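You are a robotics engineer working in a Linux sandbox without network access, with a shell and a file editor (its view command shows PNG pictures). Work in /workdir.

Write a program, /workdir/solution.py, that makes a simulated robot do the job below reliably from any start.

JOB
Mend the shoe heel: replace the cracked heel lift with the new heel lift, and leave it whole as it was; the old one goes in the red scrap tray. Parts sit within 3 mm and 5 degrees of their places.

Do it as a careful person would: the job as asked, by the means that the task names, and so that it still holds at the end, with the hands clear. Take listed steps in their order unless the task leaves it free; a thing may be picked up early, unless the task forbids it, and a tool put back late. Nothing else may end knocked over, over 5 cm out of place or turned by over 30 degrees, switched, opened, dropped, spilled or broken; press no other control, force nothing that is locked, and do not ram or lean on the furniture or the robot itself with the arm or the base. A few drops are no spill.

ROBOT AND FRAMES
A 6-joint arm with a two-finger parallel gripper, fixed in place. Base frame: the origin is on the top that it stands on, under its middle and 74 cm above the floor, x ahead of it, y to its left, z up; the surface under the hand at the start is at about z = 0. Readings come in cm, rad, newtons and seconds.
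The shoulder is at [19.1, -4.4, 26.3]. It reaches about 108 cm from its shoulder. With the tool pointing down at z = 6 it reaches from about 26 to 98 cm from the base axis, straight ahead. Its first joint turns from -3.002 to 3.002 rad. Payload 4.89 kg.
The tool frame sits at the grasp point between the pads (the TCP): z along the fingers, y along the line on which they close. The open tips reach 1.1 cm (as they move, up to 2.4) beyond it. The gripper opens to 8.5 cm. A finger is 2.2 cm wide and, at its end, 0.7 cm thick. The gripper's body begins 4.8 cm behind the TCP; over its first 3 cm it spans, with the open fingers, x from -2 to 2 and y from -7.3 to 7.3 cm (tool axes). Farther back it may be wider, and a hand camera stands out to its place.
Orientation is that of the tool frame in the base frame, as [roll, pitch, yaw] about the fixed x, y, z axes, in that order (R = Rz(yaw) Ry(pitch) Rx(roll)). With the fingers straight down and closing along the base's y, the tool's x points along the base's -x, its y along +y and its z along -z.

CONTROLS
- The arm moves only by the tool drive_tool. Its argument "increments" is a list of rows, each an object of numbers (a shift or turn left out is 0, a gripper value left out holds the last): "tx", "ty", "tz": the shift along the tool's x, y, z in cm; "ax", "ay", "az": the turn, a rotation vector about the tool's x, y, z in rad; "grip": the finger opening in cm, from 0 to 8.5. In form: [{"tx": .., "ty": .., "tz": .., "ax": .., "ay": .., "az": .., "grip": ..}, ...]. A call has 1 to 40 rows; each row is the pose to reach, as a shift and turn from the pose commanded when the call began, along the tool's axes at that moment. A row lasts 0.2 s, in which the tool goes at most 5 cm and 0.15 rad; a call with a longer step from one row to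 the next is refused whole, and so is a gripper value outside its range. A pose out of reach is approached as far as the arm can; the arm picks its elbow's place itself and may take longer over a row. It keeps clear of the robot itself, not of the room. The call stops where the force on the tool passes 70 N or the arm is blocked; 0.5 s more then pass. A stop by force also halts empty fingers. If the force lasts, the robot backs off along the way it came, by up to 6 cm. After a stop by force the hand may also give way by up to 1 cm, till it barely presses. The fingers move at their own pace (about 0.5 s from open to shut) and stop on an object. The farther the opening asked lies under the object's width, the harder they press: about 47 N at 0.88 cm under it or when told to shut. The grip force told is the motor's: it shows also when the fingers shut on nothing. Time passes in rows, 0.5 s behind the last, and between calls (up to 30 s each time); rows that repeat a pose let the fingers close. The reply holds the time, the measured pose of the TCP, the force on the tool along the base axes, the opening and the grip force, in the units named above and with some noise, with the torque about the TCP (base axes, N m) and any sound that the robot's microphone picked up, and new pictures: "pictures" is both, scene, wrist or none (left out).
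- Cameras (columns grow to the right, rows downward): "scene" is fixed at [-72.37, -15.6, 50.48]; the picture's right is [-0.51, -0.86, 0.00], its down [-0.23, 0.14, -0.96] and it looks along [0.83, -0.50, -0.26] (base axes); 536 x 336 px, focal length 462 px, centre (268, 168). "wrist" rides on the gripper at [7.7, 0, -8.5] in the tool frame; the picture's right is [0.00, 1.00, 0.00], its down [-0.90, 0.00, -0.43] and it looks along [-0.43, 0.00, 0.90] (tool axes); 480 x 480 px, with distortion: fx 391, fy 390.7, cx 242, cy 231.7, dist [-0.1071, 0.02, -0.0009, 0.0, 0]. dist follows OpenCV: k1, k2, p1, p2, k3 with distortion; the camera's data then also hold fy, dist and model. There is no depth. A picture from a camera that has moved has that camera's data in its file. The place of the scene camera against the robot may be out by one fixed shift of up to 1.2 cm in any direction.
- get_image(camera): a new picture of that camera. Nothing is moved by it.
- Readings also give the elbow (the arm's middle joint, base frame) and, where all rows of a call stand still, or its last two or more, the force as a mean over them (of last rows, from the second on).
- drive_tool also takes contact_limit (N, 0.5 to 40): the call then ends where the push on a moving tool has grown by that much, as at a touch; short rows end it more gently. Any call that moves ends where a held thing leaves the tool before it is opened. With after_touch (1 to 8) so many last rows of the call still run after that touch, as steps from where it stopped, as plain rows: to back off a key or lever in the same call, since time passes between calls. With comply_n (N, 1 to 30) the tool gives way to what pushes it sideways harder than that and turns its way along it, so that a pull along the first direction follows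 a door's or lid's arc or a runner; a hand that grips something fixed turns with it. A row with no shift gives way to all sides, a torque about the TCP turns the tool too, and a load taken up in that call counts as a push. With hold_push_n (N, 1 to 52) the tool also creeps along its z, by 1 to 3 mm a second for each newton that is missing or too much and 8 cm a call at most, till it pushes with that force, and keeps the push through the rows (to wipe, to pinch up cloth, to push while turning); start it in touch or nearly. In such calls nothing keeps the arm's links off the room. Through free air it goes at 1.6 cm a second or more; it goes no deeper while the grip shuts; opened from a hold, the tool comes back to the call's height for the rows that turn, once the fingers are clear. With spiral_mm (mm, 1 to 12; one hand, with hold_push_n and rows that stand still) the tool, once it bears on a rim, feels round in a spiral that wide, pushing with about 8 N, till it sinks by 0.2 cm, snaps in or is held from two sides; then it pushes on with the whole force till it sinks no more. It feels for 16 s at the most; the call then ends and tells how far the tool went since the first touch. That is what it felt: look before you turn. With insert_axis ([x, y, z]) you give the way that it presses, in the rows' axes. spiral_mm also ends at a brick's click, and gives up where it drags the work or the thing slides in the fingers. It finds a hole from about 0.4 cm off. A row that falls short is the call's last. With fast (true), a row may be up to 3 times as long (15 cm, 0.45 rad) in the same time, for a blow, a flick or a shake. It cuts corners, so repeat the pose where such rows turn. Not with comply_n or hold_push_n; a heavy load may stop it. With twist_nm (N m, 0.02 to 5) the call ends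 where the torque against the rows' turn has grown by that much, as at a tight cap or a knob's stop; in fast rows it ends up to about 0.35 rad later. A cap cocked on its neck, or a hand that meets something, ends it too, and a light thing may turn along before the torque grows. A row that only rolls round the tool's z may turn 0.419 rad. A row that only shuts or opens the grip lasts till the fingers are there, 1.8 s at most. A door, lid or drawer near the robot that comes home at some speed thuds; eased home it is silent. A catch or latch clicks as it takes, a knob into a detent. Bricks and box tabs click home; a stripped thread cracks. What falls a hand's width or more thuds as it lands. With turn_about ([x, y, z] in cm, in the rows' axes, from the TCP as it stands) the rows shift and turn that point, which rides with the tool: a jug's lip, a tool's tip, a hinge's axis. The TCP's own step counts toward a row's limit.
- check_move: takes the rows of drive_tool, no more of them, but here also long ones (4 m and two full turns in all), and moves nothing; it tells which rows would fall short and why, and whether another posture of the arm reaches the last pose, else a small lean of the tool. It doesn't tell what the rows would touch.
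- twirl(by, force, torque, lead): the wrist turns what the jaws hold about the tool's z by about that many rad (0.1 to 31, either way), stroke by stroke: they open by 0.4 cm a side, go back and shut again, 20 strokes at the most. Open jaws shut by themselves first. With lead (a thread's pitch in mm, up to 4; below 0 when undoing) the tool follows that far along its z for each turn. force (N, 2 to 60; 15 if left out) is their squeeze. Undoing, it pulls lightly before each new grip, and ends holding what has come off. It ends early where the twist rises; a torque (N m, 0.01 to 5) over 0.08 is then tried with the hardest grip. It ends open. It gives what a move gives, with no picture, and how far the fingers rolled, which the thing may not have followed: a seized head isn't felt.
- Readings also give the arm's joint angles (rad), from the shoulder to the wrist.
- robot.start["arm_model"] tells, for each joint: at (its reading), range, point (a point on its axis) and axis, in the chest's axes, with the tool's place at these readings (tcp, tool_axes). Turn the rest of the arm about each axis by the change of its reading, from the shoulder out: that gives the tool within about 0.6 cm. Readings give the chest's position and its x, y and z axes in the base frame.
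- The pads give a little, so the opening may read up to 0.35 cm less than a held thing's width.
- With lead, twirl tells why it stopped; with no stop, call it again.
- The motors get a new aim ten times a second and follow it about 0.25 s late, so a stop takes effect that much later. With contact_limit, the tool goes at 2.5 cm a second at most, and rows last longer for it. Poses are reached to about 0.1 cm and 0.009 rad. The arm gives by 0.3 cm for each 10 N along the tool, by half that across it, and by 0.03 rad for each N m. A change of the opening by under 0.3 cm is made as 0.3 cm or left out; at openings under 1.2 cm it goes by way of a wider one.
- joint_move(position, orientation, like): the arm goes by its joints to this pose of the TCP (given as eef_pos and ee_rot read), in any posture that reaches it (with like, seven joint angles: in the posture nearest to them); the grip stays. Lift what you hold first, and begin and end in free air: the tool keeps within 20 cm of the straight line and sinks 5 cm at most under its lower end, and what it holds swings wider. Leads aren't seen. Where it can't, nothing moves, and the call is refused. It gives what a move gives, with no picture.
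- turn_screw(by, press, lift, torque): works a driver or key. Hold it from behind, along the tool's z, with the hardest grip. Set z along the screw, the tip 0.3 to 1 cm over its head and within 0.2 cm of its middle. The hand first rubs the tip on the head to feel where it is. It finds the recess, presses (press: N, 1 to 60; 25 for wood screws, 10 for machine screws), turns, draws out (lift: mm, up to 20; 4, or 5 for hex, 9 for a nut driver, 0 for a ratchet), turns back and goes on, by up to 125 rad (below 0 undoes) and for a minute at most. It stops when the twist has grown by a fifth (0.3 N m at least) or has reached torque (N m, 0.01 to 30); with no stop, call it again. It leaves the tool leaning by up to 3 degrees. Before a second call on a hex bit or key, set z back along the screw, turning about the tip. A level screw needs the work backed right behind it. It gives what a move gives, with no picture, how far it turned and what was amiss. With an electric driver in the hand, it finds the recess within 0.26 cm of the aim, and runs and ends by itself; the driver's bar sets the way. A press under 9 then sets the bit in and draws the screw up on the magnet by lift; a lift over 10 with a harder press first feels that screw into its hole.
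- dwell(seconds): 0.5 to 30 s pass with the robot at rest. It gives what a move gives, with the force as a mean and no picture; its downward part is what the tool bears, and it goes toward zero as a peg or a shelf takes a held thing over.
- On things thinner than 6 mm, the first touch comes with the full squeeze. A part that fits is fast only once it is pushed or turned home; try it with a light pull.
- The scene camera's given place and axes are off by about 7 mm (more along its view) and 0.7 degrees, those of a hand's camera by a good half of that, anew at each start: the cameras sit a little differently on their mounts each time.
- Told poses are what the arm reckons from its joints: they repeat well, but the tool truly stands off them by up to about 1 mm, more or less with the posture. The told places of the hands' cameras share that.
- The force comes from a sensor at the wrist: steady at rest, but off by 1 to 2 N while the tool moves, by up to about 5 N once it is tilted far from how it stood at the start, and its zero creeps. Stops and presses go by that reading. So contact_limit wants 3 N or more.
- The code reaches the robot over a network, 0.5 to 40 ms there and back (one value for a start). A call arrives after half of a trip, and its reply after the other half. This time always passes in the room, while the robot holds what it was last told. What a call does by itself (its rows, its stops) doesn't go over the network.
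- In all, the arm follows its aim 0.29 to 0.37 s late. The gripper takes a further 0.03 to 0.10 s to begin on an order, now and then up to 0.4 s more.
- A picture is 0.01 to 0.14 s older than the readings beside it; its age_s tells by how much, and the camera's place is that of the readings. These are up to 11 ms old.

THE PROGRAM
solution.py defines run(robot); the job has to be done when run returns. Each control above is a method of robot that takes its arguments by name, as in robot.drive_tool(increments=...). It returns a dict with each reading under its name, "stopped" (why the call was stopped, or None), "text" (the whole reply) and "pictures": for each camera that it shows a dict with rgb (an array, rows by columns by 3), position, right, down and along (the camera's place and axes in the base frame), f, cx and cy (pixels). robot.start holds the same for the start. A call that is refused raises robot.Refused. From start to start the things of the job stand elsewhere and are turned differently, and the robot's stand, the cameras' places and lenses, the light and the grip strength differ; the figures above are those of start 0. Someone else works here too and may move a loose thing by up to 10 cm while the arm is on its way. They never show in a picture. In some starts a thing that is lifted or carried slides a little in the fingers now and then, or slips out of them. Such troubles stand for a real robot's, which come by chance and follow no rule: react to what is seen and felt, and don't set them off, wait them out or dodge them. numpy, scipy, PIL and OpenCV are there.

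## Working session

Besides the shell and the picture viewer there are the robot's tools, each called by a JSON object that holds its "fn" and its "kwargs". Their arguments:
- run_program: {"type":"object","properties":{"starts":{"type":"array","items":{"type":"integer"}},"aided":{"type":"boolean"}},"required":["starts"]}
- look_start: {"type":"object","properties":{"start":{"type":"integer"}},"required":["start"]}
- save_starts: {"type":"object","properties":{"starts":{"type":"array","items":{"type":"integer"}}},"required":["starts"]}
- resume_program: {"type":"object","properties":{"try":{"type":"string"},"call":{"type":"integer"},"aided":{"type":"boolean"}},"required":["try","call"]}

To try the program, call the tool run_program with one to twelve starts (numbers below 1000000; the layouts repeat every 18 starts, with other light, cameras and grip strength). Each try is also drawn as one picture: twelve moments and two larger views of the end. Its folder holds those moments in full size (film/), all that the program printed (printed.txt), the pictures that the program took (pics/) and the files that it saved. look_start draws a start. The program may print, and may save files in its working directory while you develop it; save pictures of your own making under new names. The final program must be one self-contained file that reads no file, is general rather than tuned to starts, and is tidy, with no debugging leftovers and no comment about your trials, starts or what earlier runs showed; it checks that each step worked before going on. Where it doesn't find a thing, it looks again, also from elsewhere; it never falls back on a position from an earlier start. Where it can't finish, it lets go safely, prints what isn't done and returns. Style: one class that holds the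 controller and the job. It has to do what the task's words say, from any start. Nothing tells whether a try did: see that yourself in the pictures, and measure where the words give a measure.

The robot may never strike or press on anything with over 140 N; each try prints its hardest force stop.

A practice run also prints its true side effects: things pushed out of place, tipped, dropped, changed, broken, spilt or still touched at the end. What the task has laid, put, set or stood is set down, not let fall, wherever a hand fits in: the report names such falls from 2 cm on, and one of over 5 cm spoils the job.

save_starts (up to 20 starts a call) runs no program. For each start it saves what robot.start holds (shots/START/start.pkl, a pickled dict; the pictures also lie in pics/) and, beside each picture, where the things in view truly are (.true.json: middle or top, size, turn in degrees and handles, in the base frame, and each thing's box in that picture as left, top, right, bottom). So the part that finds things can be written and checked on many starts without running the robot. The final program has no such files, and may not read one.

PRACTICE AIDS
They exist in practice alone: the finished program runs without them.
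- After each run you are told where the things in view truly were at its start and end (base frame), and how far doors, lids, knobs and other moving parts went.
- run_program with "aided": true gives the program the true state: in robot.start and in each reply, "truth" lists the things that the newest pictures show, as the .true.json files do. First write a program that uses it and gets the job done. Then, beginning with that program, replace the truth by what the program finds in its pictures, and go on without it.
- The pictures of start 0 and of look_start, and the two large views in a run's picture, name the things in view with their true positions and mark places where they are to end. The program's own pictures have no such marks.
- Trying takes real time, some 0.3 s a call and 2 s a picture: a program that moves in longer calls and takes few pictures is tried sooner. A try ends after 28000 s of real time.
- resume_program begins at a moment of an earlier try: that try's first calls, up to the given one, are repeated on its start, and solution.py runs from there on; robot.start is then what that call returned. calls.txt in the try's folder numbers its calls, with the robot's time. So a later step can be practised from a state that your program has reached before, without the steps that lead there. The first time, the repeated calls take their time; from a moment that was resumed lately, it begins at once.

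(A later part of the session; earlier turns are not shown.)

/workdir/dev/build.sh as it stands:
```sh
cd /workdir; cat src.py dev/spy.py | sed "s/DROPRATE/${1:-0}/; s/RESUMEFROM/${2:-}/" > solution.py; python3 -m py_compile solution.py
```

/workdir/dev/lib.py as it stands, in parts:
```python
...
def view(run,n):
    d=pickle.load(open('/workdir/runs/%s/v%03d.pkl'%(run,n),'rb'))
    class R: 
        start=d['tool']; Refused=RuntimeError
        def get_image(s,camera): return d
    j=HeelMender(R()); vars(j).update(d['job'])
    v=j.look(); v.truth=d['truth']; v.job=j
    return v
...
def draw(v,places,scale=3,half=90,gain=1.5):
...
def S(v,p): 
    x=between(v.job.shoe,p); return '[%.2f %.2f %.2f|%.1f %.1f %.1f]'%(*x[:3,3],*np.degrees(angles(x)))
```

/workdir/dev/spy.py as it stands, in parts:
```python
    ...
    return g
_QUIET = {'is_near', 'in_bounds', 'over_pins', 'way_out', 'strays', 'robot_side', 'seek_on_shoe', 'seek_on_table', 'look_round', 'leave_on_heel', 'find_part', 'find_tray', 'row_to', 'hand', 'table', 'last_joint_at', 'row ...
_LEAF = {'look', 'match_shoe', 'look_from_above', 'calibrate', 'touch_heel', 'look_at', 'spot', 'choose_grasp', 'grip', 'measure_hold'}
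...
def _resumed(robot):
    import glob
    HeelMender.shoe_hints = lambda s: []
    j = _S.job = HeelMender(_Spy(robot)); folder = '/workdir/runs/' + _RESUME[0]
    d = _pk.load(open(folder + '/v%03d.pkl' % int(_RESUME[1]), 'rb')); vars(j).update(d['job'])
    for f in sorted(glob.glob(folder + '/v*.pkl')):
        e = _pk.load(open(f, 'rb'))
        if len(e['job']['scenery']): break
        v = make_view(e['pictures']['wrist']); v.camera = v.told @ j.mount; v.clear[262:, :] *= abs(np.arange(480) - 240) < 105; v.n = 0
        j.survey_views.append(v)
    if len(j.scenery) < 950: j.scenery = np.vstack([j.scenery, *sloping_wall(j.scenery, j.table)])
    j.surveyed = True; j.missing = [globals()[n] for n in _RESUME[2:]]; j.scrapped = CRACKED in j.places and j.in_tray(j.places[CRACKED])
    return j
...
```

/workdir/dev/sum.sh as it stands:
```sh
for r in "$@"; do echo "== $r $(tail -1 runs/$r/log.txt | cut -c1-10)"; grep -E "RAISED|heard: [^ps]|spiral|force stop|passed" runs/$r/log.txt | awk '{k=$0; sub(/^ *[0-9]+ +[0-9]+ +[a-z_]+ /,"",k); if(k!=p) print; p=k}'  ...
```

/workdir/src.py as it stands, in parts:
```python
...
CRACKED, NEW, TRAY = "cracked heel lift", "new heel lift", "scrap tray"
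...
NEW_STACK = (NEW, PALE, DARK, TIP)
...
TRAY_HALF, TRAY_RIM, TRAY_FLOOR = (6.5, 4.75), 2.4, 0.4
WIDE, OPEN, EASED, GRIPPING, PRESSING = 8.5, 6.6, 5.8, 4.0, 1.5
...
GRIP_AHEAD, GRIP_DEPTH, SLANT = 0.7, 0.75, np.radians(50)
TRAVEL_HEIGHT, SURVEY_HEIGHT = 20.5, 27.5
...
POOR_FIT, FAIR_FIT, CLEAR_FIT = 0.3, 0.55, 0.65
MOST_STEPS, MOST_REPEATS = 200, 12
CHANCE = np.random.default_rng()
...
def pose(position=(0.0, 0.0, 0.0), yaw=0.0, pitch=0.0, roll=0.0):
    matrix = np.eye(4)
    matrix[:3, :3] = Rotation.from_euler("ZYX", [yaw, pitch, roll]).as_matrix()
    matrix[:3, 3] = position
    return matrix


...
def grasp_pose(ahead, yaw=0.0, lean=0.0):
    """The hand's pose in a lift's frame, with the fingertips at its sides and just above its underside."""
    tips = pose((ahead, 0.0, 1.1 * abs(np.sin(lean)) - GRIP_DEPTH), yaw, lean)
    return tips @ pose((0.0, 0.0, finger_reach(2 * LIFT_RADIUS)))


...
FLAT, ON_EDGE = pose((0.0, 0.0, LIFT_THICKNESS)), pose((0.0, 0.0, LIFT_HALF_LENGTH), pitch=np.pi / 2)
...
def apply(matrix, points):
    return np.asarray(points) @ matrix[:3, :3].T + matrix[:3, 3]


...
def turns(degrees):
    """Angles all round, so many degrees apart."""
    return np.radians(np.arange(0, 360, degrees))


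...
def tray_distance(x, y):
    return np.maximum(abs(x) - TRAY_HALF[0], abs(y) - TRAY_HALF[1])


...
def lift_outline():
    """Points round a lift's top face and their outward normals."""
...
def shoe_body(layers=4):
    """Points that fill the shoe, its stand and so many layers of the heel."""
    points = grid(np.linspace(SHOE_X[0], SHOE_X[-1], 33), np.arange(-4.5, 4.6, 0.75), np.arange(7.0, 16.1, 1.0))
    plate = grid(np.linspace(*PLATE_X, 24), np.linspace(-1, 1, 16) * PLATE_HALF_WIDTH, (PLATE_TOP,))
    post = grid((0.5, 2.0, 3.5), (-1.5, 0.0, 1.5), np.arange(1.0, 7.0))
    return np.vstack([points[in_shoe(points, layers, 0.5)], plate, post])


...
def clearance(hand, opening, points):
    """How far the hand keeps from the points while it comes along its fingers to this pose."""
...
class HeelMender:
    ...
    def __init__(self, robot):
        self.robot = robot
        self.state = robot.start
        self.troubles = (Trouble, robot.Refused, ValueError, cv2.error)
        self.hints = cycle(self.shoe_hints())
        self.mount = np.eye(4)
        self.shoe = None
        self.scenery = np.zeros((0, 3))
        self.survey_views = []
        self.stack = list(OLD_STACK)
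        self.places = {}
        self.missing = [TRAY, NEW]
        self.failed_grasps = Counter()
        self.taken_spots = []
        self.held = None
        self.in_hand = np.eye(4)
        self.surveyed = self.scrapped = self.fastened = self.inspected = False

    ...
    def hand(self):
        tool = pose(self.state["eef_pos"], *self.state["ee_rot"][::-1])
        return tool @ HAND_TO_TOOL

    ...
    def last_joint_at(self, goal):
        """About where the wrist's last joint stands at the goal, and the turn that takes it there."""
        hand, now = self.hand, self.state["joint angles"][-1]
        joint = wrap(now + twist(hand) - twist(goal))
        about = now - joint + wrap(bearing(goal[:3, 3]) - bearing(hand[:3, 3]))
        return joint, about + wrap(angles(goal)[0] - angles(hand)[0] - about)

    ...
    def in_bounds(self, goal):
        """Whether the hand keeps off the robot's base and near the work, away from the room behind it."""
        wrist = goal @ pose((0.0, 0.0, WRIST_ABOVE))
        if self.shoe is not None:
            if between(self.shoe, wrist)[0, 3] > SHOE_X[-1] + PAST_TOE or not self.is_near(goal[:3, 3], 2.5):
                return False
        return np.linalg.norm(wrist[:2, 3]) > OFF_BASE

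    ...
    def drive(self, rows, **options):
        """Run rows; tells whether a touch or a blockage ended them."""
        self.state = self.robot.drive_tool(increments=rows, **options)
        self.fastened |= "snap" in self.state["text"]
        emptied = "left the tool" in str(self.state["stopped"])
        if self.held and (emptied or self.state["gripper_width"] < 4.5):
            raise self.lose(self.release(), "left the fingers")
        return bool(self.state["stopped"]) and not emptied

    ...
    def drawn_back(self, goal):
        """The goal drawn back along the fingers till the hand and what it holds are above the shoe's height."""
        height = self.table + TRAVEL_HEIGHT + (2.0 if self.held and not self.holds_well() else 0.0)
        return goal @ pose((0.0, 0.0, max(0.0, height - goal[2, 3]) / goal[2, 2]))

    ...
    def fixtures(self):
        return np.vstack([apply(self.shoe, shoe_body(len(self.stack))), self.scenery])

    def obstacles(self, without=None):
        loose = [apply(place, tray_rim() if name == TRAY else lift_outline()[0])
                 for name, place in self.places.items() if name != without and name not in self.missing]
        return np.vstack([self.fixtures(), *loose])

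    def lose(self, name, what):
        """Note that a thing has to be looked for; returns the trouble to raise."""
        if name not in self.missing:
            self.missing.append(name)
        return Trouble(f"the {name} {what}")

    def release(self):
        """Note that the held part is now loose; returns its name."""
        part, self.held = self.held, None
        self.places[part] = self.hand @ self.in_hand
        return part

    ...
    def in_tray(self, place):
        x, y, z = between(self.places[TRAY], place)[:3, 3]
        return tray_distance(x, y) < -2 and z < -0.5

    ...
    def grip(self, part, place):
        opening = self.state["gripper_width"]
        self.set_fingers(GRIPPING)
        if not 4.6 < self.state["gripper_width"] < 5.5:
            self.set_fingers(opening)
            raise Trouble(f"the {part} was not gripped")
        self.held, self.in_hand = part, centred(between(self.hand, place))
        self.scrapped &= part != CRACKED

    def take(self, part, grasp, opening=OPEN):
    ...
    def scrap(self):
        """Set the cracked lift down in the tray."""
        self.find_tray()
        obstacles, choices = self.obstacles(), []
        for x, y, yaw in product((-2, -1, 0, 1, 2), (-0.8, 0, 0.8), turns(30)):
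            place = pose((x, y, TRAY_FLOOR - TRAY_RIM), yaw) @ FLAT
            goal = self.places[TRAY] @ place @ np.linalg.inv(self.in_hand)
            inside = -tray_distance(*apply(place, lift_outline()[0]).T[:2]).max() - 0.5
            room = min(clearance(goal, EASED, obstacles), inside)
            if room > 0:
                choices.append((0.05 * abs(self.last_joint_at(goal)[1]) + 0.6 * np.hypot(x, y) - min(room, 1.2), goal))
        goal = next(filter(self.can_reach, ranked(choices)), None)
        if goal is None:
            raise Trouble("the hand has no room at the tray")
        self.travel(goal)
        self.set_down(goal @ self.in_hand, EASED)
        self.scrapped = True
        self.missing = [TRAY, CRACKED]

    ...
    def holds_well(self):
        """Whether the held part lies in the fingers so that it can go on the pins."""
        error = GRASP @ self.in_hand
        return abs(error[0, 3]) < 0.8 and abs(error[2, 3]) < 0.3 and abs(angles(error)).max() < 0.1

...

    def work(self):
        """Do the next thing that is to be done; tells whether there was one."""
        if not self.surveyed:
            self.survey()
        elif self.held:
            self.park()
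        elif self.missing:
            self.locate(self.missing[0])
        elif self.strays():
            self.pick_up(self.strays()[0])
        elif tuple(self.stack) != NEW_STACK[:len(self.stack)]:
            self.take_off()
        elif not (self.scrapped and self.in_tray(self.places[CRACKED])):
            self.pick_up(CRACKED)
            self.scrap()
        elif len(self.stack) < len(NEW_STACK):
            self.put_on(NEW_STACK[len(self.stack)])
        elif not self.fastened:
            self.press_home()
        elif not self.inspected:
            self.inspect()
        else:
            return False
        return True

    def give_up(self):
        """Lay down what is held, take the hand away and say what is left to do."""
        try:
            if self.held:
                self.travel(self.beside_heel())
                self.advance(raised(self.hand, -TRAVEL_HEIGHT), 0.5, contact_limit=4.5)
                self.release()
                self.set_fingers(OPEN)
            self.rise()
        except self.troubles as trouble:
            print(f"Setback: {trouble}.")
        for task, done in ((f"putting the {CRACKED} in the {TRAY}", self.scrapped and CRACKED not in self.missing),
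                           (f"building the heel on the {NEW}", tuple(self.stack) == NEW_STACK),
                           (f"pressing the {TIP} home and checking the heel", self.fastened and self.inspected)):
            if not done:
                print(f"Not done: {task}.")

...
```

{"fn": "run_program", "kwargs": {"starts": [83,84,85,86,87,88], "aided": true}}

```text
start 83: the program ran to its end; ended at 1252 s after 670 calls; force stops 0; side effects: none; picture: runs/031_start83/film.png
truly, at the start (base frame, cm): new heel lift middle [22.8, -54.2, 0.5], turned 164.0 degrees; pale heel lift middle [25.9, -65.9, 13.3], turned -90.0 degrees; dark heel lift middle [25.9, -65.9, 14.3], turned -90.0 degrees; black rubber heel tip middle [25.9, -65.9, 15.3], turned -90.0 degrees; cracked heel lift middle [25.9, -65.9, 12.3], turned -90.0 degrees; heel scrap top [15.4, -83.0, 0.4], turned -90.0 degrees; letter l type middle [32.5, -27.3, 2.0], turned -90.0 degrees; letter s type middle [27.1, -32.7, 2.0], turned -90.0 degrees; blank type space middle [27.1, -27.3, 1.8], turned -90.0 degrees; letter e type middle [21.7, -32.7, 2.0], turned -90.0 degrees; letter d type middle [21.7, -27.3, 2.0], turned -90.0 degrees; type board middle [24.4, -30.0, 0.6], turned -90.0 degrees; black end stop middle [30.9, -16.2, 0.6], turned -90.0 degrees
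truly, at the end (base frame, cm): new heel lift middle [25.9, -65.9, 12.3], turned -90.0 degrees; pale heel lift middle [25.9, -65.9, 13.3], turned -90.0 degrees; dark heel lift middle [25.9, -65.9, 14.3], turned -90.0 degrees; black rubber heel tip middle [25.9, -65.9, 15.3], turned -90.0 degrees; cracked heel lift middle [15.4, -83.1, 0.9], turned 0.0 degrees; heel scrap top [15.4, -83.0, 0.4], turned -90.0 degrees; red scrap tray middle [15.4, -83.0, 1.2], turned -90.0 degrees; leaflet middle [49.9, -73.3, 13.3], turned -84.0 degrees; sole oil bottle middle [50.9, -116.0, 8.5], turned -87.0 degrees
Setback: the rubber heel tip left the fingers.
Setback: the dark heel lift left the fingers.
Setback: the pale heel lift left the fingers.
Setback: the cracked heel lift left the fingers.
Setback: the cracked heel lift could not be gripped where it lay.
Setback: something was in the hand's way.
Setback: the pale heel lift could not be gripped where it lay.
Setback: the pale heel lift could not be gripped where it lay.
Setback: the rubber heel tip is not where it was.
Setback: the hand did not get where it should.
Setback: the hand did not get where it should.
The heel is mended and the cracked lift lies in the scrap tray.

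start 84: the program ran to its end; ended at 551 s after 1017 calls; force stops 0; side effects: none; picture: runs/031_start84/film.png
truly, at the start (base frame, cm): new heel lift middle [71.7, -27.0, 14.5], turned -114.0 degrees; pale heel lift middle [70.7, -43.7, 27.3], turned -135.0 degrees; dark heel lift middle [70.7, -43.7, 28.3], turned -135.0 degrees; black rubber heel tip middle [70.7, -43.7, 29.3], turned -135.0 degrees; cracked heel lift middle [70.7, -43.7, 26.3], turned -135.0 degrees; heel scrap top [51.2, -48.4, 14.4], turned -135.0 degrees
truly, at the end (base frame, cm): new heel lift middle [71.7, -27.0, 14.5], turned -114.0 degrees; pale heel lift middle [74.8, -49.7, 15.1], turned -166.0 degrees; dark heel lift middle [53.8, -29.7, 14.5], turned -135.0 degrees; black rubber heel tip middle [60.8, -36.6, 14.5], turned -135.0 degrees; cracked heel lift middle [70.8, -43.7, 26.3], turned -135.0 degrees; heel scrap top [51.2, -48.4, 14.4], turned -135.0 degrees; leaflet middle [81.6, -62.7, 27.3], turned -138.0 degrees; red scrap tray middle [51.2, -48.4, 15.2], turned -135.0 degrees; letter s type middle [95.0, -21.1, 16.0], turned -135.0 degrees; type board middle [95.0, -17.3, 14.6], turned -135.0 degrees
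Setback: the rubber heel tip left the fingers.
Setback: the dark heel lift left the fingers.
Setback: the pale heel lift left the fingers.
Setback: the fingers have no room to shift a loose part.
Setback: the fingers have no room to shift a loose part.
Setback: the fingers have no room to shift a loose part.
Setback: the fingers have no room to shift a loose part.
Setback: the fingers have no room to shift a loose part.
Setback: the fingers have no room to shift a loose part.
Setback: the fingers have no room to shift a loose part.
Setback: the fingers have no room to shift a loose part.
Setback: the fingers have no room to shift a loose part.
Setback: the fingers have no room to shift a loose part.
Setback: the fingers have no room to shift a loose part.
Setback: the fingers have no room to shift a loose part.
Not done: putting the cracked heel lift in the scrap tray.
Not done: building the heel on the new heel lift.
Not done: pressing the rubber heel tip home and checking the heel.

start 85: the program ran to its end; ended at 777 s after 418 calls; force stops 0; side effects: none; picture: runs/031_start85/film.png
truly, at the start (base frame, cm): new heel lift middle [55.6, 12.5, 0.5], turned -121.0 degrees; pale heel lift middle [75.9, 25.9, 13.3], turned 0.0 degrees; dark heel lift middle [75.9, 25.9, 14.3], turned 0.0 degrees; black rubber heel tip middle [75.9, 25.9, 15.3], turned 0.0 degrees; cracked heel lift middle [75.9, 25.9, 12.3], turned 0.0 degrees; heel scrap top [75.2, 14.1, 0.4], turned -17.0 degrees; letter o type middle [42.7, 16.3, 2.0], turned 0.0 degrees; letter m type middle [37.3, 16.3, 2.0], turned 0.0 degrees
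truly, at the end (base frame, cm): new heel lift middle [75.9, 25.9, 12.3], turned 0.0 degrees; pale heel lift middle [75.9, 25.9, 13.3], turned 0.0 degrees; dark heel lift middle [75.9, 25.9, 14.3], turned 0.0 degrees; black rubber heel tip middle [75.9, 25.9, 15.3], turned 0.0 degrees; cracked heel lift middle [75.2, 14.1, 0.9], turned 162.0 degrees; heel scrap top [75.2, 14.1, 0.4], turned -17.0 degrees; red scrap tray middle [75.2, 14.1, 1.2], turned -17.0 degrees; leaflet middle [71.7, 47.6, 13.3], turned 14.0 degrees; letter o type middle [42.7, 16.3, 2.0], turned 0.0 degrees; letter e type middle [42.7, 21.7, 2.0], turned 0.0 degrees
Setback: the rubber heel tip left the fingers.
Setback: the dark heel lift left the fingers.
Setback: the dark heel lift could not be gripped where it lay.
Setback: the pale heel lift left the fingers.
Setback: the cracked heel lift left the fingers.
Setback: the dark heel lift could not be gripped where it lay.
The heel is mended and the cracked lift lies in the scrap tray.

start 86: the program ran to its end; ended at 1091 s after 519 calls; force stops 0; side effects: heel worn was dropped, not set down; picture: runs/031_start86/film.png
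truly, at the start (base frame, cm): new heel lift middle [46.8, 23.9, 0.5], turned -11.0 degrees; pale heel lift middle [65.9, 25.9, 13.3], turned 0.0 degrees; dark heel lift middle [65.9, 25.9, 14.3], turned 0.0 degrees; black rubber heel tip middle [65.9, 25.9, 15.3], turned 0.0 degrees; cracked heel lift middle [65.9, 25.9, 12.3], turned 0.0 degrees; heel scrap top [83.0, 15.4, 0.4], turned 0.0 degrees
truly, at the end (base frame, cm): new heel lift middle [45.6, 23.0, 0.5], turned -12.0 degrees; pale heel lift middle [51.3, 25.5, 0.5], turned 124.0 degrees; dark heel lift middle [68.0, 13.9, 0.5], turned 0.0 degrees; black rubber heel tip middle [56.0, 15.9, 0.5], turned 0.0 degrees; cracked heel lift middle [54.6, 27.6, 1.2], turned 33.0 degrees; heel scrap top [83.0, 15.4, 0.4], turned 0.0 degrees; leaflet middle [66.0, 46.2, 13.3], turned 3.0 degrees; letter s type middle [32.7, 27.1, 2.0], turned 0.0 degrees; letter e type middle [32.7, 21.7, 2.0], turned 0.0 degrees; letter o type middle [32.7, 16.3, 2.0], turned 0.0 degrees; type board middle [30.0, 24.4, 0.6], turned 0.0 degrees; letter l type middle [27.3, 32.5, 2.0], turned 0.0 degrees; letter d type middle [27.3, 21.7, 2.0], turned 0.0 degrees; red scrap tray middle [83.0, 15.4, 1.2], turned 0.0 degrees
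Setback: the rubber heel tip left the fingers.
Setback: the dark heel lift left the fingers.
Setback: the dark heel lift could not be gripped where it lay.
Setback: the dark heel lift could not be gripped where it lay.
Setback: the pale heel lift left the fingers.
Setback: the pale heel lift could not be gripped where it lay.
Setback: the cracked heel lift left the fingers.
Setback: the cracked heel lift could not be gripped where it lay.
Setback: the cracked heel lift could not be gripped where it lay.
Setback: the cracked heel lift could not be gripped where it lay.
Setback: the cracked heel lift could not be gripped where it lay.
Setback: the cracked heel lift could not be gripped where it lay.
Setback: the cracked heel lift could not be gripped where it lay.
Setback: the cracked heel lift could not be gripped where it lay.
Setback: the cracked heel lift could not be gripped where it lay.
Setback: the cracked heel lift could not be gripped where it lay.
Setback: the cracked heel lift could not be gripped where it lay.
Setback: the cracked heel lift could not be gripped where it lay.
Setback: the cracked heel lift could not be gripped where it lay.
Not done: putting the cracked heel lift in the scrap tray.
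Not done: building the heel on the new heel lift.
Not done: pressing the rubber heel tip home and checking the heel.

start 87: the program ran to its end; ended at 995 s after 530 calls; force stops 0; side effects: none; picture: runs/031_start87/film.png
truly, at the start (base frame, cm): new heel lift middle [78.1, -35.5, 14.5], turned -139.0 degrees; pale heel lift middle [67.2, -33.1, 27.3], turned -135.0 degrees; dark heel lift middle [67.2, -33.1, 28.3], turned -135.0 degrees; black rubber heel tip middle [67.2, -33.1, 29.3], turned -135.0 degrees; cracked heel lift middle [67.2, -33.1, 26.3], turned -135.0 degrees; heel scrap top [47.7, -37.8, 14.4], turned -135.0 degrees; red scrap tray middle [47.7, -37.8, 15.2], turned -135.0 degrees
truly, at the end (base frame, cm): new heel lift middle [67.2, -33.1, 26.3], turned -135.0 degrees; pale heel lift middle [67.2, -33.1, 27.3], turned -135.0 degrees; dark heel lift middle [67.2, -33.1, 28.3], turned -135.0 degrees; black rubber heel tip middle [67.2, -33.1, 29.3], turned -136.0 degrees; cracked heel lift middle [47.8, -37.6, 14.9], turned -15.0 degrees; heel scrap top [47.7, -37.8, 14.4], turned -135.0 degrees; red scrap tray middle [47.7, -37.8, 15.2], turned -135.0 degrees
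Setback: the rubber heel tip left the fingers.
Setback: the dark heel lift left the fingers.
Setback: the pale heel lift left the fingers.
Setback: the cracked heel lift left the fingers.
Setback: the new heel lift is not where it was.
Setback: the new heel lift was not gripped.
The heel is mended and the cracked lift lies in the scrap tray.

start 88: the program ran to its end; ended at 1361 s after 4016 calls; force stops 0; side effects: none; picture: runs/031_start88/film.png
truly, at the start (base frame, cm): new heel lift middle [63.8, -27.1, 14.5], turned 35.0 degrees; pale heel lift middle [70.7, -50.8, 27.3], turned -135.0 degrees; dark heel lift middle [70.7, -50.8, 28.3], turned -135.0 degrees; black rubber heel tip middle [70.7, -50.8, 29.3], turned -135.0 degrees; cracked heel lift middle [70.7, -50.8, 26.3], turned -135.0 degrees; heel scrap top [64.6, -42.3, 14.4], turned 33.0 degrees
truly, at the end (base frame, cm): new heel lift middle [63.8, -27.1, 14.5], turned 35.0 degrees; pale heel lift middle [70.8, -50.8, 27.3], turned -135.0 degrees; dark heel lift middle [70.7, -60.4, 15.1], turned 60.0 degrees; black rubber heel tip middle [51.0, -50.8, 14.5], turned -90.0 degrees; cracked heel lift middle [70.8, -50.8, 26.3], turned -135.0 degrees; heel scrap top [64.6, -42.3, 14.4], turned 33.0 degrees; red scrap tray middle [64.6, -42.3, 15.2], turned 33.0 degrees; leaflet middle [84.6, -68.6, 27.3], turned -147.0 degrees
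Setback: the rubber heel tip left the fingers.
Setback: the dark heel lift left the fingers.
Setback: the fingers have no room to shift a loose part.
Setback: the dark heel lift was not found.
Setback: the fingers have no room to shift a loose part.
Setback: the fingers have no room to shift a loose part.
Setback: the fingers have no room to shift a loose part.
Setback: the fingers have no room to shift a loose part.
Setback: the fingers have no room to shift a loose part.
Setback: the fingers have no room to shift a loose part.
Setback: the fingers have no room to shift a loose part.
Setback: the fingers have no room to shift a loose part.
Setback: the dark heel lift was not found.
Setback: the fingers have no room to shift a loose part.
Setback: the fingers have no room to shift a loose part.
Setback: the fingers have no room to shift a loose part.
Not done: putting the cracked heel lift in the scrap tray.
Not done: building the heel on the new heel lift.
Not done: pressing the rubber heel tip home and checking the heel.
```

```bash
cd /workdir && for r in 84 86 88; do echo == $r; grep -E "INJECTED|sight ->|choose_grasp|begin_stroke ->|\* drive" runs/031_start$r/log.txt | tail -n 14 | cut -c1-180; grep TRUTH runs/031_start$r/log.txt | tail -3; done; grep -h " check " runs/031_start84/log.txt runs/031_start88/log.txt | sed 's/.*(row [0-9]: //; s/short.*//' | sort | uniq -c; sh dev/sum.sh 031_start83 | tail -4
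```

```text
== 84
529   410  sight -> (0.95, S[1.43 7.20 1.56|-31.1 -7.0 -11.9]) (4.0s)
529   410  choose_grasp(pale heel lift) -> None 
600   432  sight -> (0.81, S[1.44 7.21 1.51|-31.3 -7.3 -11.9]) (5.0s)
600   432  choose_grasp(pale heel lift) -> None 
671   456  sight -> (0.89, S[1.45 7.20 1.54|-31.3 -7.6 -11.6]) (3.7s)
671   456  choose_grasp(pale heel lift) -> None 
742   477  sight -> (0.90, S[1.43 7.20 1.51|-31.1 -7.4 -11.7]) (3.4s)
742   477  choose_grasp(pale heel lift) -> None 
813   500  sight -> (0.98, S[1.42 7.18 1.56|-31.2 -7.1 -11.9]) (4.4s)
813   500  choose_grasp(pale heel lift) -> None 
884   522  sight -> (0.81, S[1.46 7.24 1.46|-31.1 -7.4 -11.6]) (5.3s)
884   522  choose_grasp(pale heel lift) -> None 
956   543  sight -> (0.88, S[1.42 7.07 1.49|-31.5 0.0 -0.0]) (3.6s)
956   543  choose_grasp(pale heel lift) -> None 
 96   163      TRUTH cracked heel lift S[-0.04 0.00 12.83|-0.3 -0.0 -0.0] tilt 0
143   252     TRUTH dark heel lift S[1.98 -21.93 1.04|-0.3 -0.0 -0.0] tilt 180
154   268      TRUTH pale heel lift S[1.40 7.07 1.63|-31.3 -0.0 -0.0] tilt 14
== 86
472   971  sight -> (0.67, S[-2.34 7.17 1.55|13.1 12.2 -2.5]) (12.6s)
472   971  choose_grasp(cracked heel lift) -> None 
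476   983   begin_stroke -> S[-2.15 7.05 4.13|91.9 7.6 0.0] (2.2s)
478   992      * drive_tool S[-2.11 7.32 5.92|91.8 7.8 -0.2] F [-0.8, -1.0, 1.9] w 1.48 0.0 ['stopped in row 11: the force on the tool changed by as much as was ask']
479   997      * drive_tool S[-6.76 5.88 4.51|91.8 7.3 -0.7] F [3.0, 1.5, 6.4] w 1.51 1.8 []
490  1014  sight -> (0.67, S[-4.31 7.18 1.49|31.6 11.8 2.5]) (6.6s)
490  1014  choose_grasp(cracked heel lift) -> None 
494  1028   begin_stroke -> S[-4.58 6.83 3.97|80.3 -1.0 0.0] (2.2s)
496  1039      * drive_tool S[-4.52 6.84 4.46|80.4 -1.1 0.5] F [-0.8, -0.7, 1.0] w 1.51 0.1 ['stopped in row 20: the force on the tool changed by as much as was ask']
497  1044      * drive_tool S[-8.79 4.41 4.45|80.2 -1.2 -0.0] F [1.5, 0.2, 7.1] w 1.51 0.1 []
511  1059  sight -> (0.78, S[-8.32 5.08 1.58|33.7 13.9 -0.1]) (5.9s)
511  1059  choose_grasp(cracked heel lift) -> None 
515  1072   begin_stroke -> S[-8.24 5.09 4.07|104.4 2.1 0.0] (2.2s)
517  1083      * drive_tool S[-8.22 5.15 4.36|104.5 2.3 -0.1] F [-0.1, -0.5, 1.6] w 1.51 0.0 ['stopped in row 21: the force on the tool changed by as much as was ask']
484  1004      TRUTH cracked heel lift S[-4.51 7.01 1.52|29.9 0.0 0.0] tilt 14
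502  1051      TRUTH pale heel lift S[-11.82 2.82 0.92|125.9 -0.0 0.0] tilt 180
502  1051      TRUTH cracked heel lift S[-8.61 4.92 1.62|33.9 0.0 0.0] tilt 15
== 88
2402   902  choose_grasp(dark heel lift) -> None 
2521   926  sight -> (0.97, S[6.81 6.94 1.55|-164.4 -3.4 14.8]) (3.4s)
2521   926  choose_grasp(dark heel lift) -> None 
2639   948  sight -> (0.99, S[6.81 6.95 1.58|-164.4 -3.9 15.6]) (2.8s)
2639   948  choose_grasp(dark heel lift) -> None 
2767   970  sight -> (0.98, S[6.79 6.96 1.56|-164.3 -3.5 16.3]) (3.2s)
2767   970  choose_grasp(dark heel lift) -> None 
3619  1291  sight -> (0.00, None) (30.5s)
3681  1310  sight -> (0.98, S[6.80 6.94 1.55|-164.5 -3.6 14.9]) (3.4s)
3681  1310  choose_grasp(dark heel lift) -> None 
3834  1328  sight -> (0.71, S[6.81 6.96 1.54|-164.2 -3.8 14.9]) (6.2s)
3834  1328  choose_grasp(dark heel lift) -> None 
3956  1355  sight -> (0.94, S[6.80 6.94 1.54|-164.4 -3.2 15.7]) (3.3s)
3956  1355  choose_grasp(dark heel lift) -> None 
358   312      TRUTH pale heel lift S[-0.02 0.06 13.84|0.1 -0.0 -0.0] tilt 0
358   312      TRUTH dark heel lift S[6.83 6.78 1.64|-164.9 -0.0 0.0] tilt 15
358   312      TRUTH cracked heel lift S[-0.02 0.06 12.84|0.1 -0.0 -0.0] tilt 0
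   3876 joint 3 at its end (1 is at the shoulder); 
     32 the arm is stretched; 
220   452  set_down RAISED Trouble("something was in the hand's way")
291   616  pick_up RAISED Trouble('the pale heel lift could not be gripped where it lay')
374   805   take RAISED Trouble('the rubber heel tip is not where it was')
445   944   take RAISED Trouble('the hand did not get where it should')
```

```bash
cd /workdir && cat > /tmp/g.py <<'E'
import sys,re; sys.path.insert(0,'/workdir/dev')
from lib import *
rows=[]
for run in ('031_start84','031_start86','031_start88'):
    last=None
    for l in open('/workdir/runs/%s/log.txt'%run):
        m=re.search(r'rest \((view.*?)\) -> \((0\.\d+), S\[(.*?)\|(.*?)\]',l)
        if m and float(m[2])>0.5: last=m
    m=last; p=np.array(m[3].split(),float); a=np.radians(np.array(m[4].split(),float))
    ns=[int(x) for x in re.findall(r'view(\d+)',m[1])]; print(run,ns,m[2],p,m[4])
    t=[]
    for n in ns:
        v=view(run,n); t.append(draw(v,[v.job.shoe@pose(p,*a)],scale=1,half=170,gain=1.3))
    while len(t)<3: t.append(t[0]*0)
    rows.append(np.hstack(t))
cv2.imwrite('/workdir/view/f84.png',np.vstack(rows))
E
python3 -W ignore /tmp/g.py
```

```text
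031_start84 [949, 952, 956] 0.88 [1.42 7.07 1.49] -31.5 0.0 -0.0
031_start86 [505, 508, 511] 0.78 [-8.32  5.08  1.58] 33.7 13.9 -0.1
031_start88 [3926, 3929, 3956] 0.94 [6.8  6.94 1.54] -164.4 -3.2 15.7
```

View /workdir/view/f84.png

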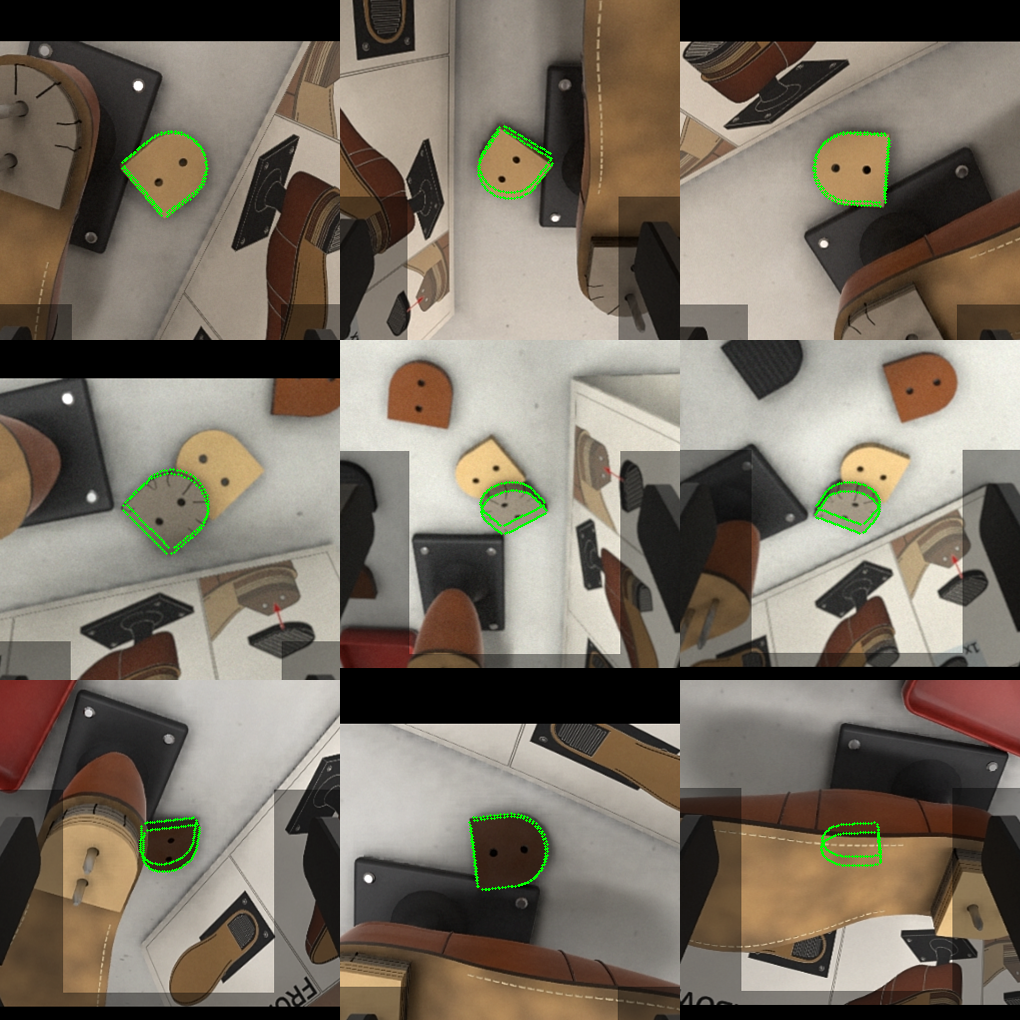

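```bash
cd /workdir && grep -E "INJECTED|sight ->|set_down\(|^ *[0-9]+ +[0-9]+ place" runs/031_start86/log.txt | cut -c1-110 | tail -n 42 | grep -v sight; cat > /tmp/h.py <<'E'
import sys,re; sys.path.insert(0,'/workdir/dev')
from lib import *
v=view('031_start86',511); j=v.job
j.places[CRACKED]=j.shoe@pose((-8.32,5.08,1.58),*np.radians([33.7,13.9,-0.1]))
for n,p in j.places.items(): print(n,S(v,p))
j.missing=[]
groups={'shoe':apply(j.shoe,shoe_body(len(j.stack))),'scenery':j.scenery,**{n:apply(p,lift_outline()[0]) for n,p in j.places.items() if n not in (CRACKED,TRAY)}}
for q in range(4):
  for lean in (0,-.25,.25):
    g=j.places[CRACKED]@grasp_pose(0.0 if q%2 else GRIP_AHEAD,q*np.pi/2,lean)
    print(q,lean,{n[:5]:round(float(clearance(g,EASED,o)),1) for n,o in groups.items()},j.in_bounds(j.drawn_back(g)))
E
python3 -W ignore /tmp/h.py
```

```text
 50    84  INJECTED DROP rubber heel tip S[1.43 1.86 19.40|-0.4 -0.1 0.5]
 63    99 place S[0.62 2.11 15.83|3.0 -0.1 -11.9] ['cracked heel lift', 'pale heel lift', 'dark heel lift']
 75   123  set_down(S[-10.00 -10.00 1.00|0.0 0.0 0.0], 6.60)
 86   151  INJECTED DROP dark heel lift S[0.95 1.24 19.86|-0.0 0.2 0.1]
111   196 place S[0.57 6.61 1.59|2.2 -0.9 -15.2] ['cracked heel lift', 'pale heel lift']
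132   239 place S[-3.62 5.78 1.77|-4.9 -2.4 -19.5] ['cracked heel lift', 'pale heel lift']
150   282 place S[-6.01 4.25 1.67|0.1 -17.5 -1.7] ['cracked heel lift', 'pale heel lift']
162   309  set_down(S[2.00 -12.00 1.00|0.0 0.0 0.0], 6.60)
173   340  INJECTED DROP pale heel lift S[-0.53 2.42 19.51|0.1 0.1 0.2]
198   379 place S[-3.42 6.96 1.94|96.4 -20.8 -5.3] ['cracked heel lift']
215   418 place S[-3.35 7.20 1.00|93.3 -0.0 0.0] ['cracked heel lift']
222   438  INJECTED DROP cracked heel lift S[0.26 1.11 19.56|0.0 0.1 -0.0]
247   482 place S[0.66 7.56 1.63|6.1 12.9 3.7] []
307   596 place S[0.66 7.59 1.70|4.7 13.7 2.0] []
325   638 place S[0.18 7.36 1.61|7.6 11.9 3.0] []
355   701 place S[0.17 7.22 1.51|6.8 11.1 3.9] []
373   744 place S[-0.89 7.13 1.61|6.1 13.0 1.0] []
391   786 place S[-2.01 7.15 1.58|11.3 12.9 -0.1] []
409   829 place S[-2.02 7.14 1.57|12.5 12.3 1.7] []
427   870 place S[-2.05 7.20 1.59|11.6 12.8 -0.1] []
445   910 place S[-2.03 7.13 1.56|11.1 13.1 -1.3] []
472   971 place S[-2.34 7.17 1.55|13.1 12.2 -2.5] []
490  1014 place S[-4.31 7.18 1.49|31.6 11.8 2.5] []
511  1059 place S[-8.32 5.08 1.58|33.7 13.9 -0.1] []
scrap tray [17.10 -10.57 2.40|-0.1 0.0 0.0]
new heel lift [-19.07 -2.01 1.00|-10.7 0.0 0.0]
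rubber heel tip [-10.00 -10.00 1.00|0.0 0.0 0.0]
dark heel lift [2.00 -12.00 1.00|0.0 0.0 0.0]
pale heel lift [-3.35 7.20 1.00|93.3 -0.0 0.0]
cracked heel lift [-8.32 5.08 1.58|33.7 13.9 -0.1]
0 0 {'shoe': -0.9, 'scene': -1.5, 'new h': 9.0, 'rubbe': 8.7, 'dark ': 12.1, 'pale ': 1.0} True
0 -0.25 {'shoe': -0.6, 'scene': -1.0, 'new h': 8.9, 'rubbe': 8.0, 'dark ': 12.0, 'pale ': 1.1} True
0 0.25 {'shoe': -0.9, 'scene': -1.8, 'new h': 9.2, 'rubbe': 9.3, 'dark ': 12.3, 'pale ': 0.8} True
1 0 {'shoe': -1.8, 'scene': -0.3, 'new h': 5.7, 'rubbe': 9.6, 'dark ': 12.0, 'pale ': -0.7} True
1 -0.25 {'shoe': -1.9, 'scene': 0.4, 'new h': 5.8, 'rubbe': 8.8, 'dark ': 8.8, 'pale ': -0.6} True
1 0.25 {'shoe': -0.2, 'scene': -1.4, 'new h': 5.8, 'rubbe': 9.8, 'dark ': 15.5, 'pale ': -0.5} True
2 0 {'shoe': -0.9, 'scene': -1.5, 'new h': 9.0, 'rubbe': 8.7, 'dark ': 12.1, 'pale ': 1.0} True
2 -0.25 {'shoe': -0.9, 'scene': -1.8, 'new h': 9.2, 'rubbe': 9.3, 'dark ': 12.3, 'pale ': 0.8} True
2 0.25 {'shoe': -0.6, 'scene': -1.0, 'new h': 8.9, 'rubbe': 8.0, 'dark ': 12.0, 'pale ': 1.1} True
3 0 {'shoe': 0.5, 'scene': -1.1, 'new h': 5.7, 'rubbe': 9.6, 'dark ': 15.1, 'pale ': -0.7} True
3 -0.25 {'shoe': 1.8, 'scene': -1.8, 'new h': 5.8, 'rubbe': 9.8, 'dark ': 16.4, 'pale ': -0.5} True
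3 0.25 {'shoe': -1.7, 'scene': 0.4, 'new h': 5.8, 'rubbe': 8.8, 'dark ': 12.5, 'pale ': -0.6} True
```

```bash
cd /workdir && grep -B7 -A3 "set_down RAISED" runs/031_start83/log.txt | cut -c1-200; echo; grep -B7 "take RAISED Trouble('the hand did" runs/031_start83/log.txt | cut -c1-260; echo; grep -B6 -A2 "was not gripped" runs/031_start87/log.txt | cut -c1-200 | head -12
```

```text
213   430   in_hand B[-0.69 0.00 -1.41|0.0 -0.1 0.0] hand S[7.18 8.81 2.40|-91.1 0.1 -0.0]
214   434 scrap()
217   438     TRUE IN HAND B[-0.62 0.01 -1.35|-0.1 -0.1 -0.1] tilt 180
217   438  look_at([ 15.33 -83.07   0.97]) -> (view217) 
217   438  spot(scrap tray, view217) -> (0.73, S[17.13 -10.44 2.40|179.9 -0.0 -0.0]) 
219   445  set_down(S[17.13 -10.44 1.40|119.9 -0.0 0.0], 5.80)
220   452      * drive_tool S[16.82 -9.81 6.76|120.2 -0.2 -0.1] F [-0.5, -0.5, 2.3] w 5.01 40.0 ['stopped in row 31: the force on the tool changed by as much as was ask']
220   452  set_down RAISED Trouble("something was in the hand's way")
220   452 scrap RAISED Trouble("something was in the hand's way")
220   452 park()
225   460     TRUE IN HAND B[-0.64 -0.02 -1.37|-0.0 -0.3 0.2] tilt 180

441   936       * drive_tool S[-9.92 -10.07 2.50|-45.2 50.1 -0.0] F [-0.5, 1.1, 6.2] w 4.76 42.2 []
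441   936    grip(rubber heel tip, S[-10.13 -9.92 1.00|135.1 -0.0 0.0]) -> None 
441   936    in_hand B[0.98 0.00 -1.16|180.0 50.1 0.0] hand S[-9.92 -10.07 2.50|-45.2 50.1 -0.0]
442   941       * drive_tool S[6.13 -26.27 21.60|-45.2 50.0 -0.1] F [-0.4, 0.6, 2.2] w 4.76 42.6 ['out of reach, approached as far as the arm can: row 21 (row 21: joint ']
443   942       * drive_tool S[6.17 -26.47 21.74|-45.2 49.8 0.1] F [-0.4, 0.5, 2.2] w 4.76 42.3 ['out of reach, approached as far as the arm can: row 1 (row 1: joint 3 ']
444   943       * drive_tool S[6.16 -26.48 21.83|-45.2 49.8 0.1] F [-0.4, 0.6, 1.7] w 4.76 42.3 ['out of reach, approached as far as the arm can: row 1 (row 1: joint 3 ']
445   944       * drive_tool S[6.21 -26.54 21.89|-45.3 49.6 0.2] F [-0.6, 0.4, 1.8] w 4.76 41.8 ['out of reach, approached as far as the arm can: row 1 (row 1: joint 3 ']
445   944   take RAISED Trouble('the hand did not get where it should')

294   501  pick_up(new heel lift)
295   501   choose_grasp(new heel lift) -> (S[2.70 -12.00 2.38|0.0 0.0 0.0], 6.60) 
295   501   take(new heel lift, S[2.70 -12.00 2.38|0.0 0.0 0.0], 6.60)
299   513       TRUTH new heel lift S[2.00 -11.99 1.03|0.3 0.0 0.0] tilt 0
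299   513    fit (view299) S[2.00 -12.00 1.00|0.0 0.0 0.0] -> (1.00, S[1.94 -11.93 1.00|-0.0 0.0 0.0])
299   513    colour [ 0.5   0.46 -1.07] new heel lift
302   519    grip RAISED Trouble('the new heel lift was not gripped')
302   519   take RAISED Trouble('the new heel lift was not gripped')
302   519  pick_up RAISED Trouble('the new heel lift was not gripped')
302   519 put_on RAISED Trouble('the new heel lift was not gripped')
302   519 locate(new heel lift)
304   524  sight(new heel lift)
```

```bash
cd /workdir && python3 - <<'E'
s=open('src.py').read()
def rep(a,b,n=1):
    global s
    assert s.count(a)==n,(a,s.count(a))
    s=s.replace(a,b)
rep('''        """The goal drawn back along the fingers till the hand and what it holds are above the shoe's height."""
        height = self.table + TRAVEL_HEIGHT + (2.0 if self.held and not self.holds_well() else 0.0)
''','''        """The goal drawn back along the fingers till it lies above the shoe, the higher the more it leans."""
        height = self.table + TRAVEL_HEIGHT + 6.0 * (1 - goal[2, 2])
''')
rep('MOST_STEPS, MOST_REPEATS = 200, 12','MOST_STEPS, MOST_REPEATS = 200, 20')
open('src.py','w').write(s)
E
cat > /tmp/h.py <<'E'
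import sys,re; sys.path.insert(0,'/workdir/dev')
from lib import *
v=view('031_start83',217); j=v.job; j.missing=[]
j.places[TRAY]=j.shoe@pose((17.13,-10.44,2.4),np.radians(179.9))
ob=j.obstacles(); ch=[]
for x, y, yaw in product((-2, -1, 0, 1, 2), (-0.8, 0, 0.8), turns(30)):
    place = pose((x, y, TRAY_FLOOR - TRAY_RIM), yaw) @ FLAT
    goal = j.places[TRAY] @ place @ np.linalg.inv(j.in_hand)
    inside = -tray_distance(*apply(place, lift_outline()[0]).T[:2]).max() - 0.5
    c=clearance(goal,EASED,ob); room=min(c,inside)
    if room>0: ch.append((0.05*abs(j.last_joint_at(goal)[1])+0.6*np.hypot(x,y)-min(room,1.2),x,y,S(v,goal),round(c,2),round(clearance(goal,EASED,j.fixtures()),2),round(inside,2),round(j.last_joint_at(goal)[0],2)))
for c in sorted(ch)[:10]: print('%.2f'%c[0],*c[1:])
E
python3 -W ignore /tmp/h.py; grep -h -A1 "set_down(S\[1[5-9]" runs/02[5-9]*/log.txt runs/03*/log.txt | grep drive_tool | sed 's/.*S\[//; s/ F .*//' | awk '{split($3,a,"|"); print int(a[2]/30+(a[2]>0?0.5:-0.5))*30, (a[1]>3.5?"EARLY":"ok")}' | sort | uniq -c
```

```text
-0.28 0 0 [16.79 -9.84 2.80|119.9 0.1 0.0] 0.46 0.46 0.9 -2.14
-0.25 0 0.8 [17.47 -10.65 2.80|59.9 0.1 0.0] 0.9 1.11 0.86 -1.1
-0.25 0 0 [17.47 -9.85 2.80|59.9 0.1 0.0] 0.38 0.38 0.9 -1.09
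-0.23 0 0 [17.13 -9.75 2.80|89.9 0.1 0.0] 0.39 0.39 1.65 -1.61
-0.21 0 0.8 [17.13 -10.55 2.80|89.9 0.1 0.0] 1.19 1.19 0.85 -1.62
-0.20 0 0.8 [16.79 -10.64 2.80|119.9 0.1 0.0] 0.9 1.14 0.86 -2.14
0.04 1 0.8 [16.47 -10.64 2.80|59.9 0.1 0.0] 0.9 1.09 0.86 -1.1
0.09 -1 0.8 [17.79 -10.65 2.80|119.9 0.1 0.0] 0.9 1.1 0.86 -2.15
0.33 -1 0.8 [18.13 -10.55 2.80|89.9 0.1 0.0] 0.6 1.19 0.85 -1.62
0.33 1 0.8 [16.13 -10.55 2.80|89.9 0.1 0.0] 0.6 1.19 0.85 -1.62
      1 120 EARLY
      4 120 ok
      4 60 ok
     16 90 ok
```

```bash
cd /workdir && python3 - <<'E'
s=open('src.py').read()
def rep(a,b,n=1):
    global s
    assert s.count(a)==n,(a,s.count(a))
    s=s.replace(a,b)
rep('''        self.failed_grasps = Counter()
''','''        self.fallen = set()
        self.failed_grasps = Counter()
''')
rep('self.surveyed = self.scrapped = self.fastened','self.surveyed = self.fastened')
rep('''            raise self.lose(self.release(), "left the fingers")
''','''            self.fallen.add(self.held)
            raise self.lose(self.release(), "left the fingers")
''')
rep('''        self.scrapped &= part != CRACKED
''','''        self.fallen.discard(part)
''')
rep('''        self.scrapped = True
''','')
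rep('''    def work(self):
''','''    def heel_is_right(self):
        """Whether the layers now on the heel are those of the mended one, and all were set there by hand."""
        return tuple(self.stack) == NEW_STACK[:len(self.stack)] and self.fallen.isdisjoint(self.stack)

    def is_scrapped(self):
        """Whether the cracked lift was set down in the tray and seen there."""
        doubts = {*self.stack, self.held, *self.missing, *self.fallen}
        return doubts.isdisjoint((TRAY, CRACKED)) and self.in_tray(self.places[CRACKED])

    def work(self):
''')
rep('''        elif tuple(self.stack) != NEW_STACK[:len(self.stack)]:
''','''        elif not self.heel_is_right():
''')
rep('''        elif not (self.scrapped and self.in_tray(self.places[CRACKED])):
''','''        elif not self.is_scrapped():
''')
rep('self.scrapped and CRACKED not in self.missing)','self.is_scrapped())')
open('src.py','w').write(s)
p=open('dev/spy.py').read()
p=p.replace("_QUIET = {","_QUIET = {'heel_is_right', 'is_scrapped', ").replace("; j.scrapped = CRACKED in j.places and j.in_tray(j.places[CRACKED])","")
open('dev/spy.py','w').write(p)
E
grep -n "scrapped" src.py; awk 'length>120' src.py; python3 -m pyflakes src.py 2>&1 | head; sh dev/build.sh 0.3
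```

```text
1259:    def is_scrapped(self):
1276:        elif not self.is_scrapped():
1300:        for task, done in ((f"putting the {CRACKED} in the {TRAY}", self.is_scrapped()),
python3.13: No module named pyflakes
```

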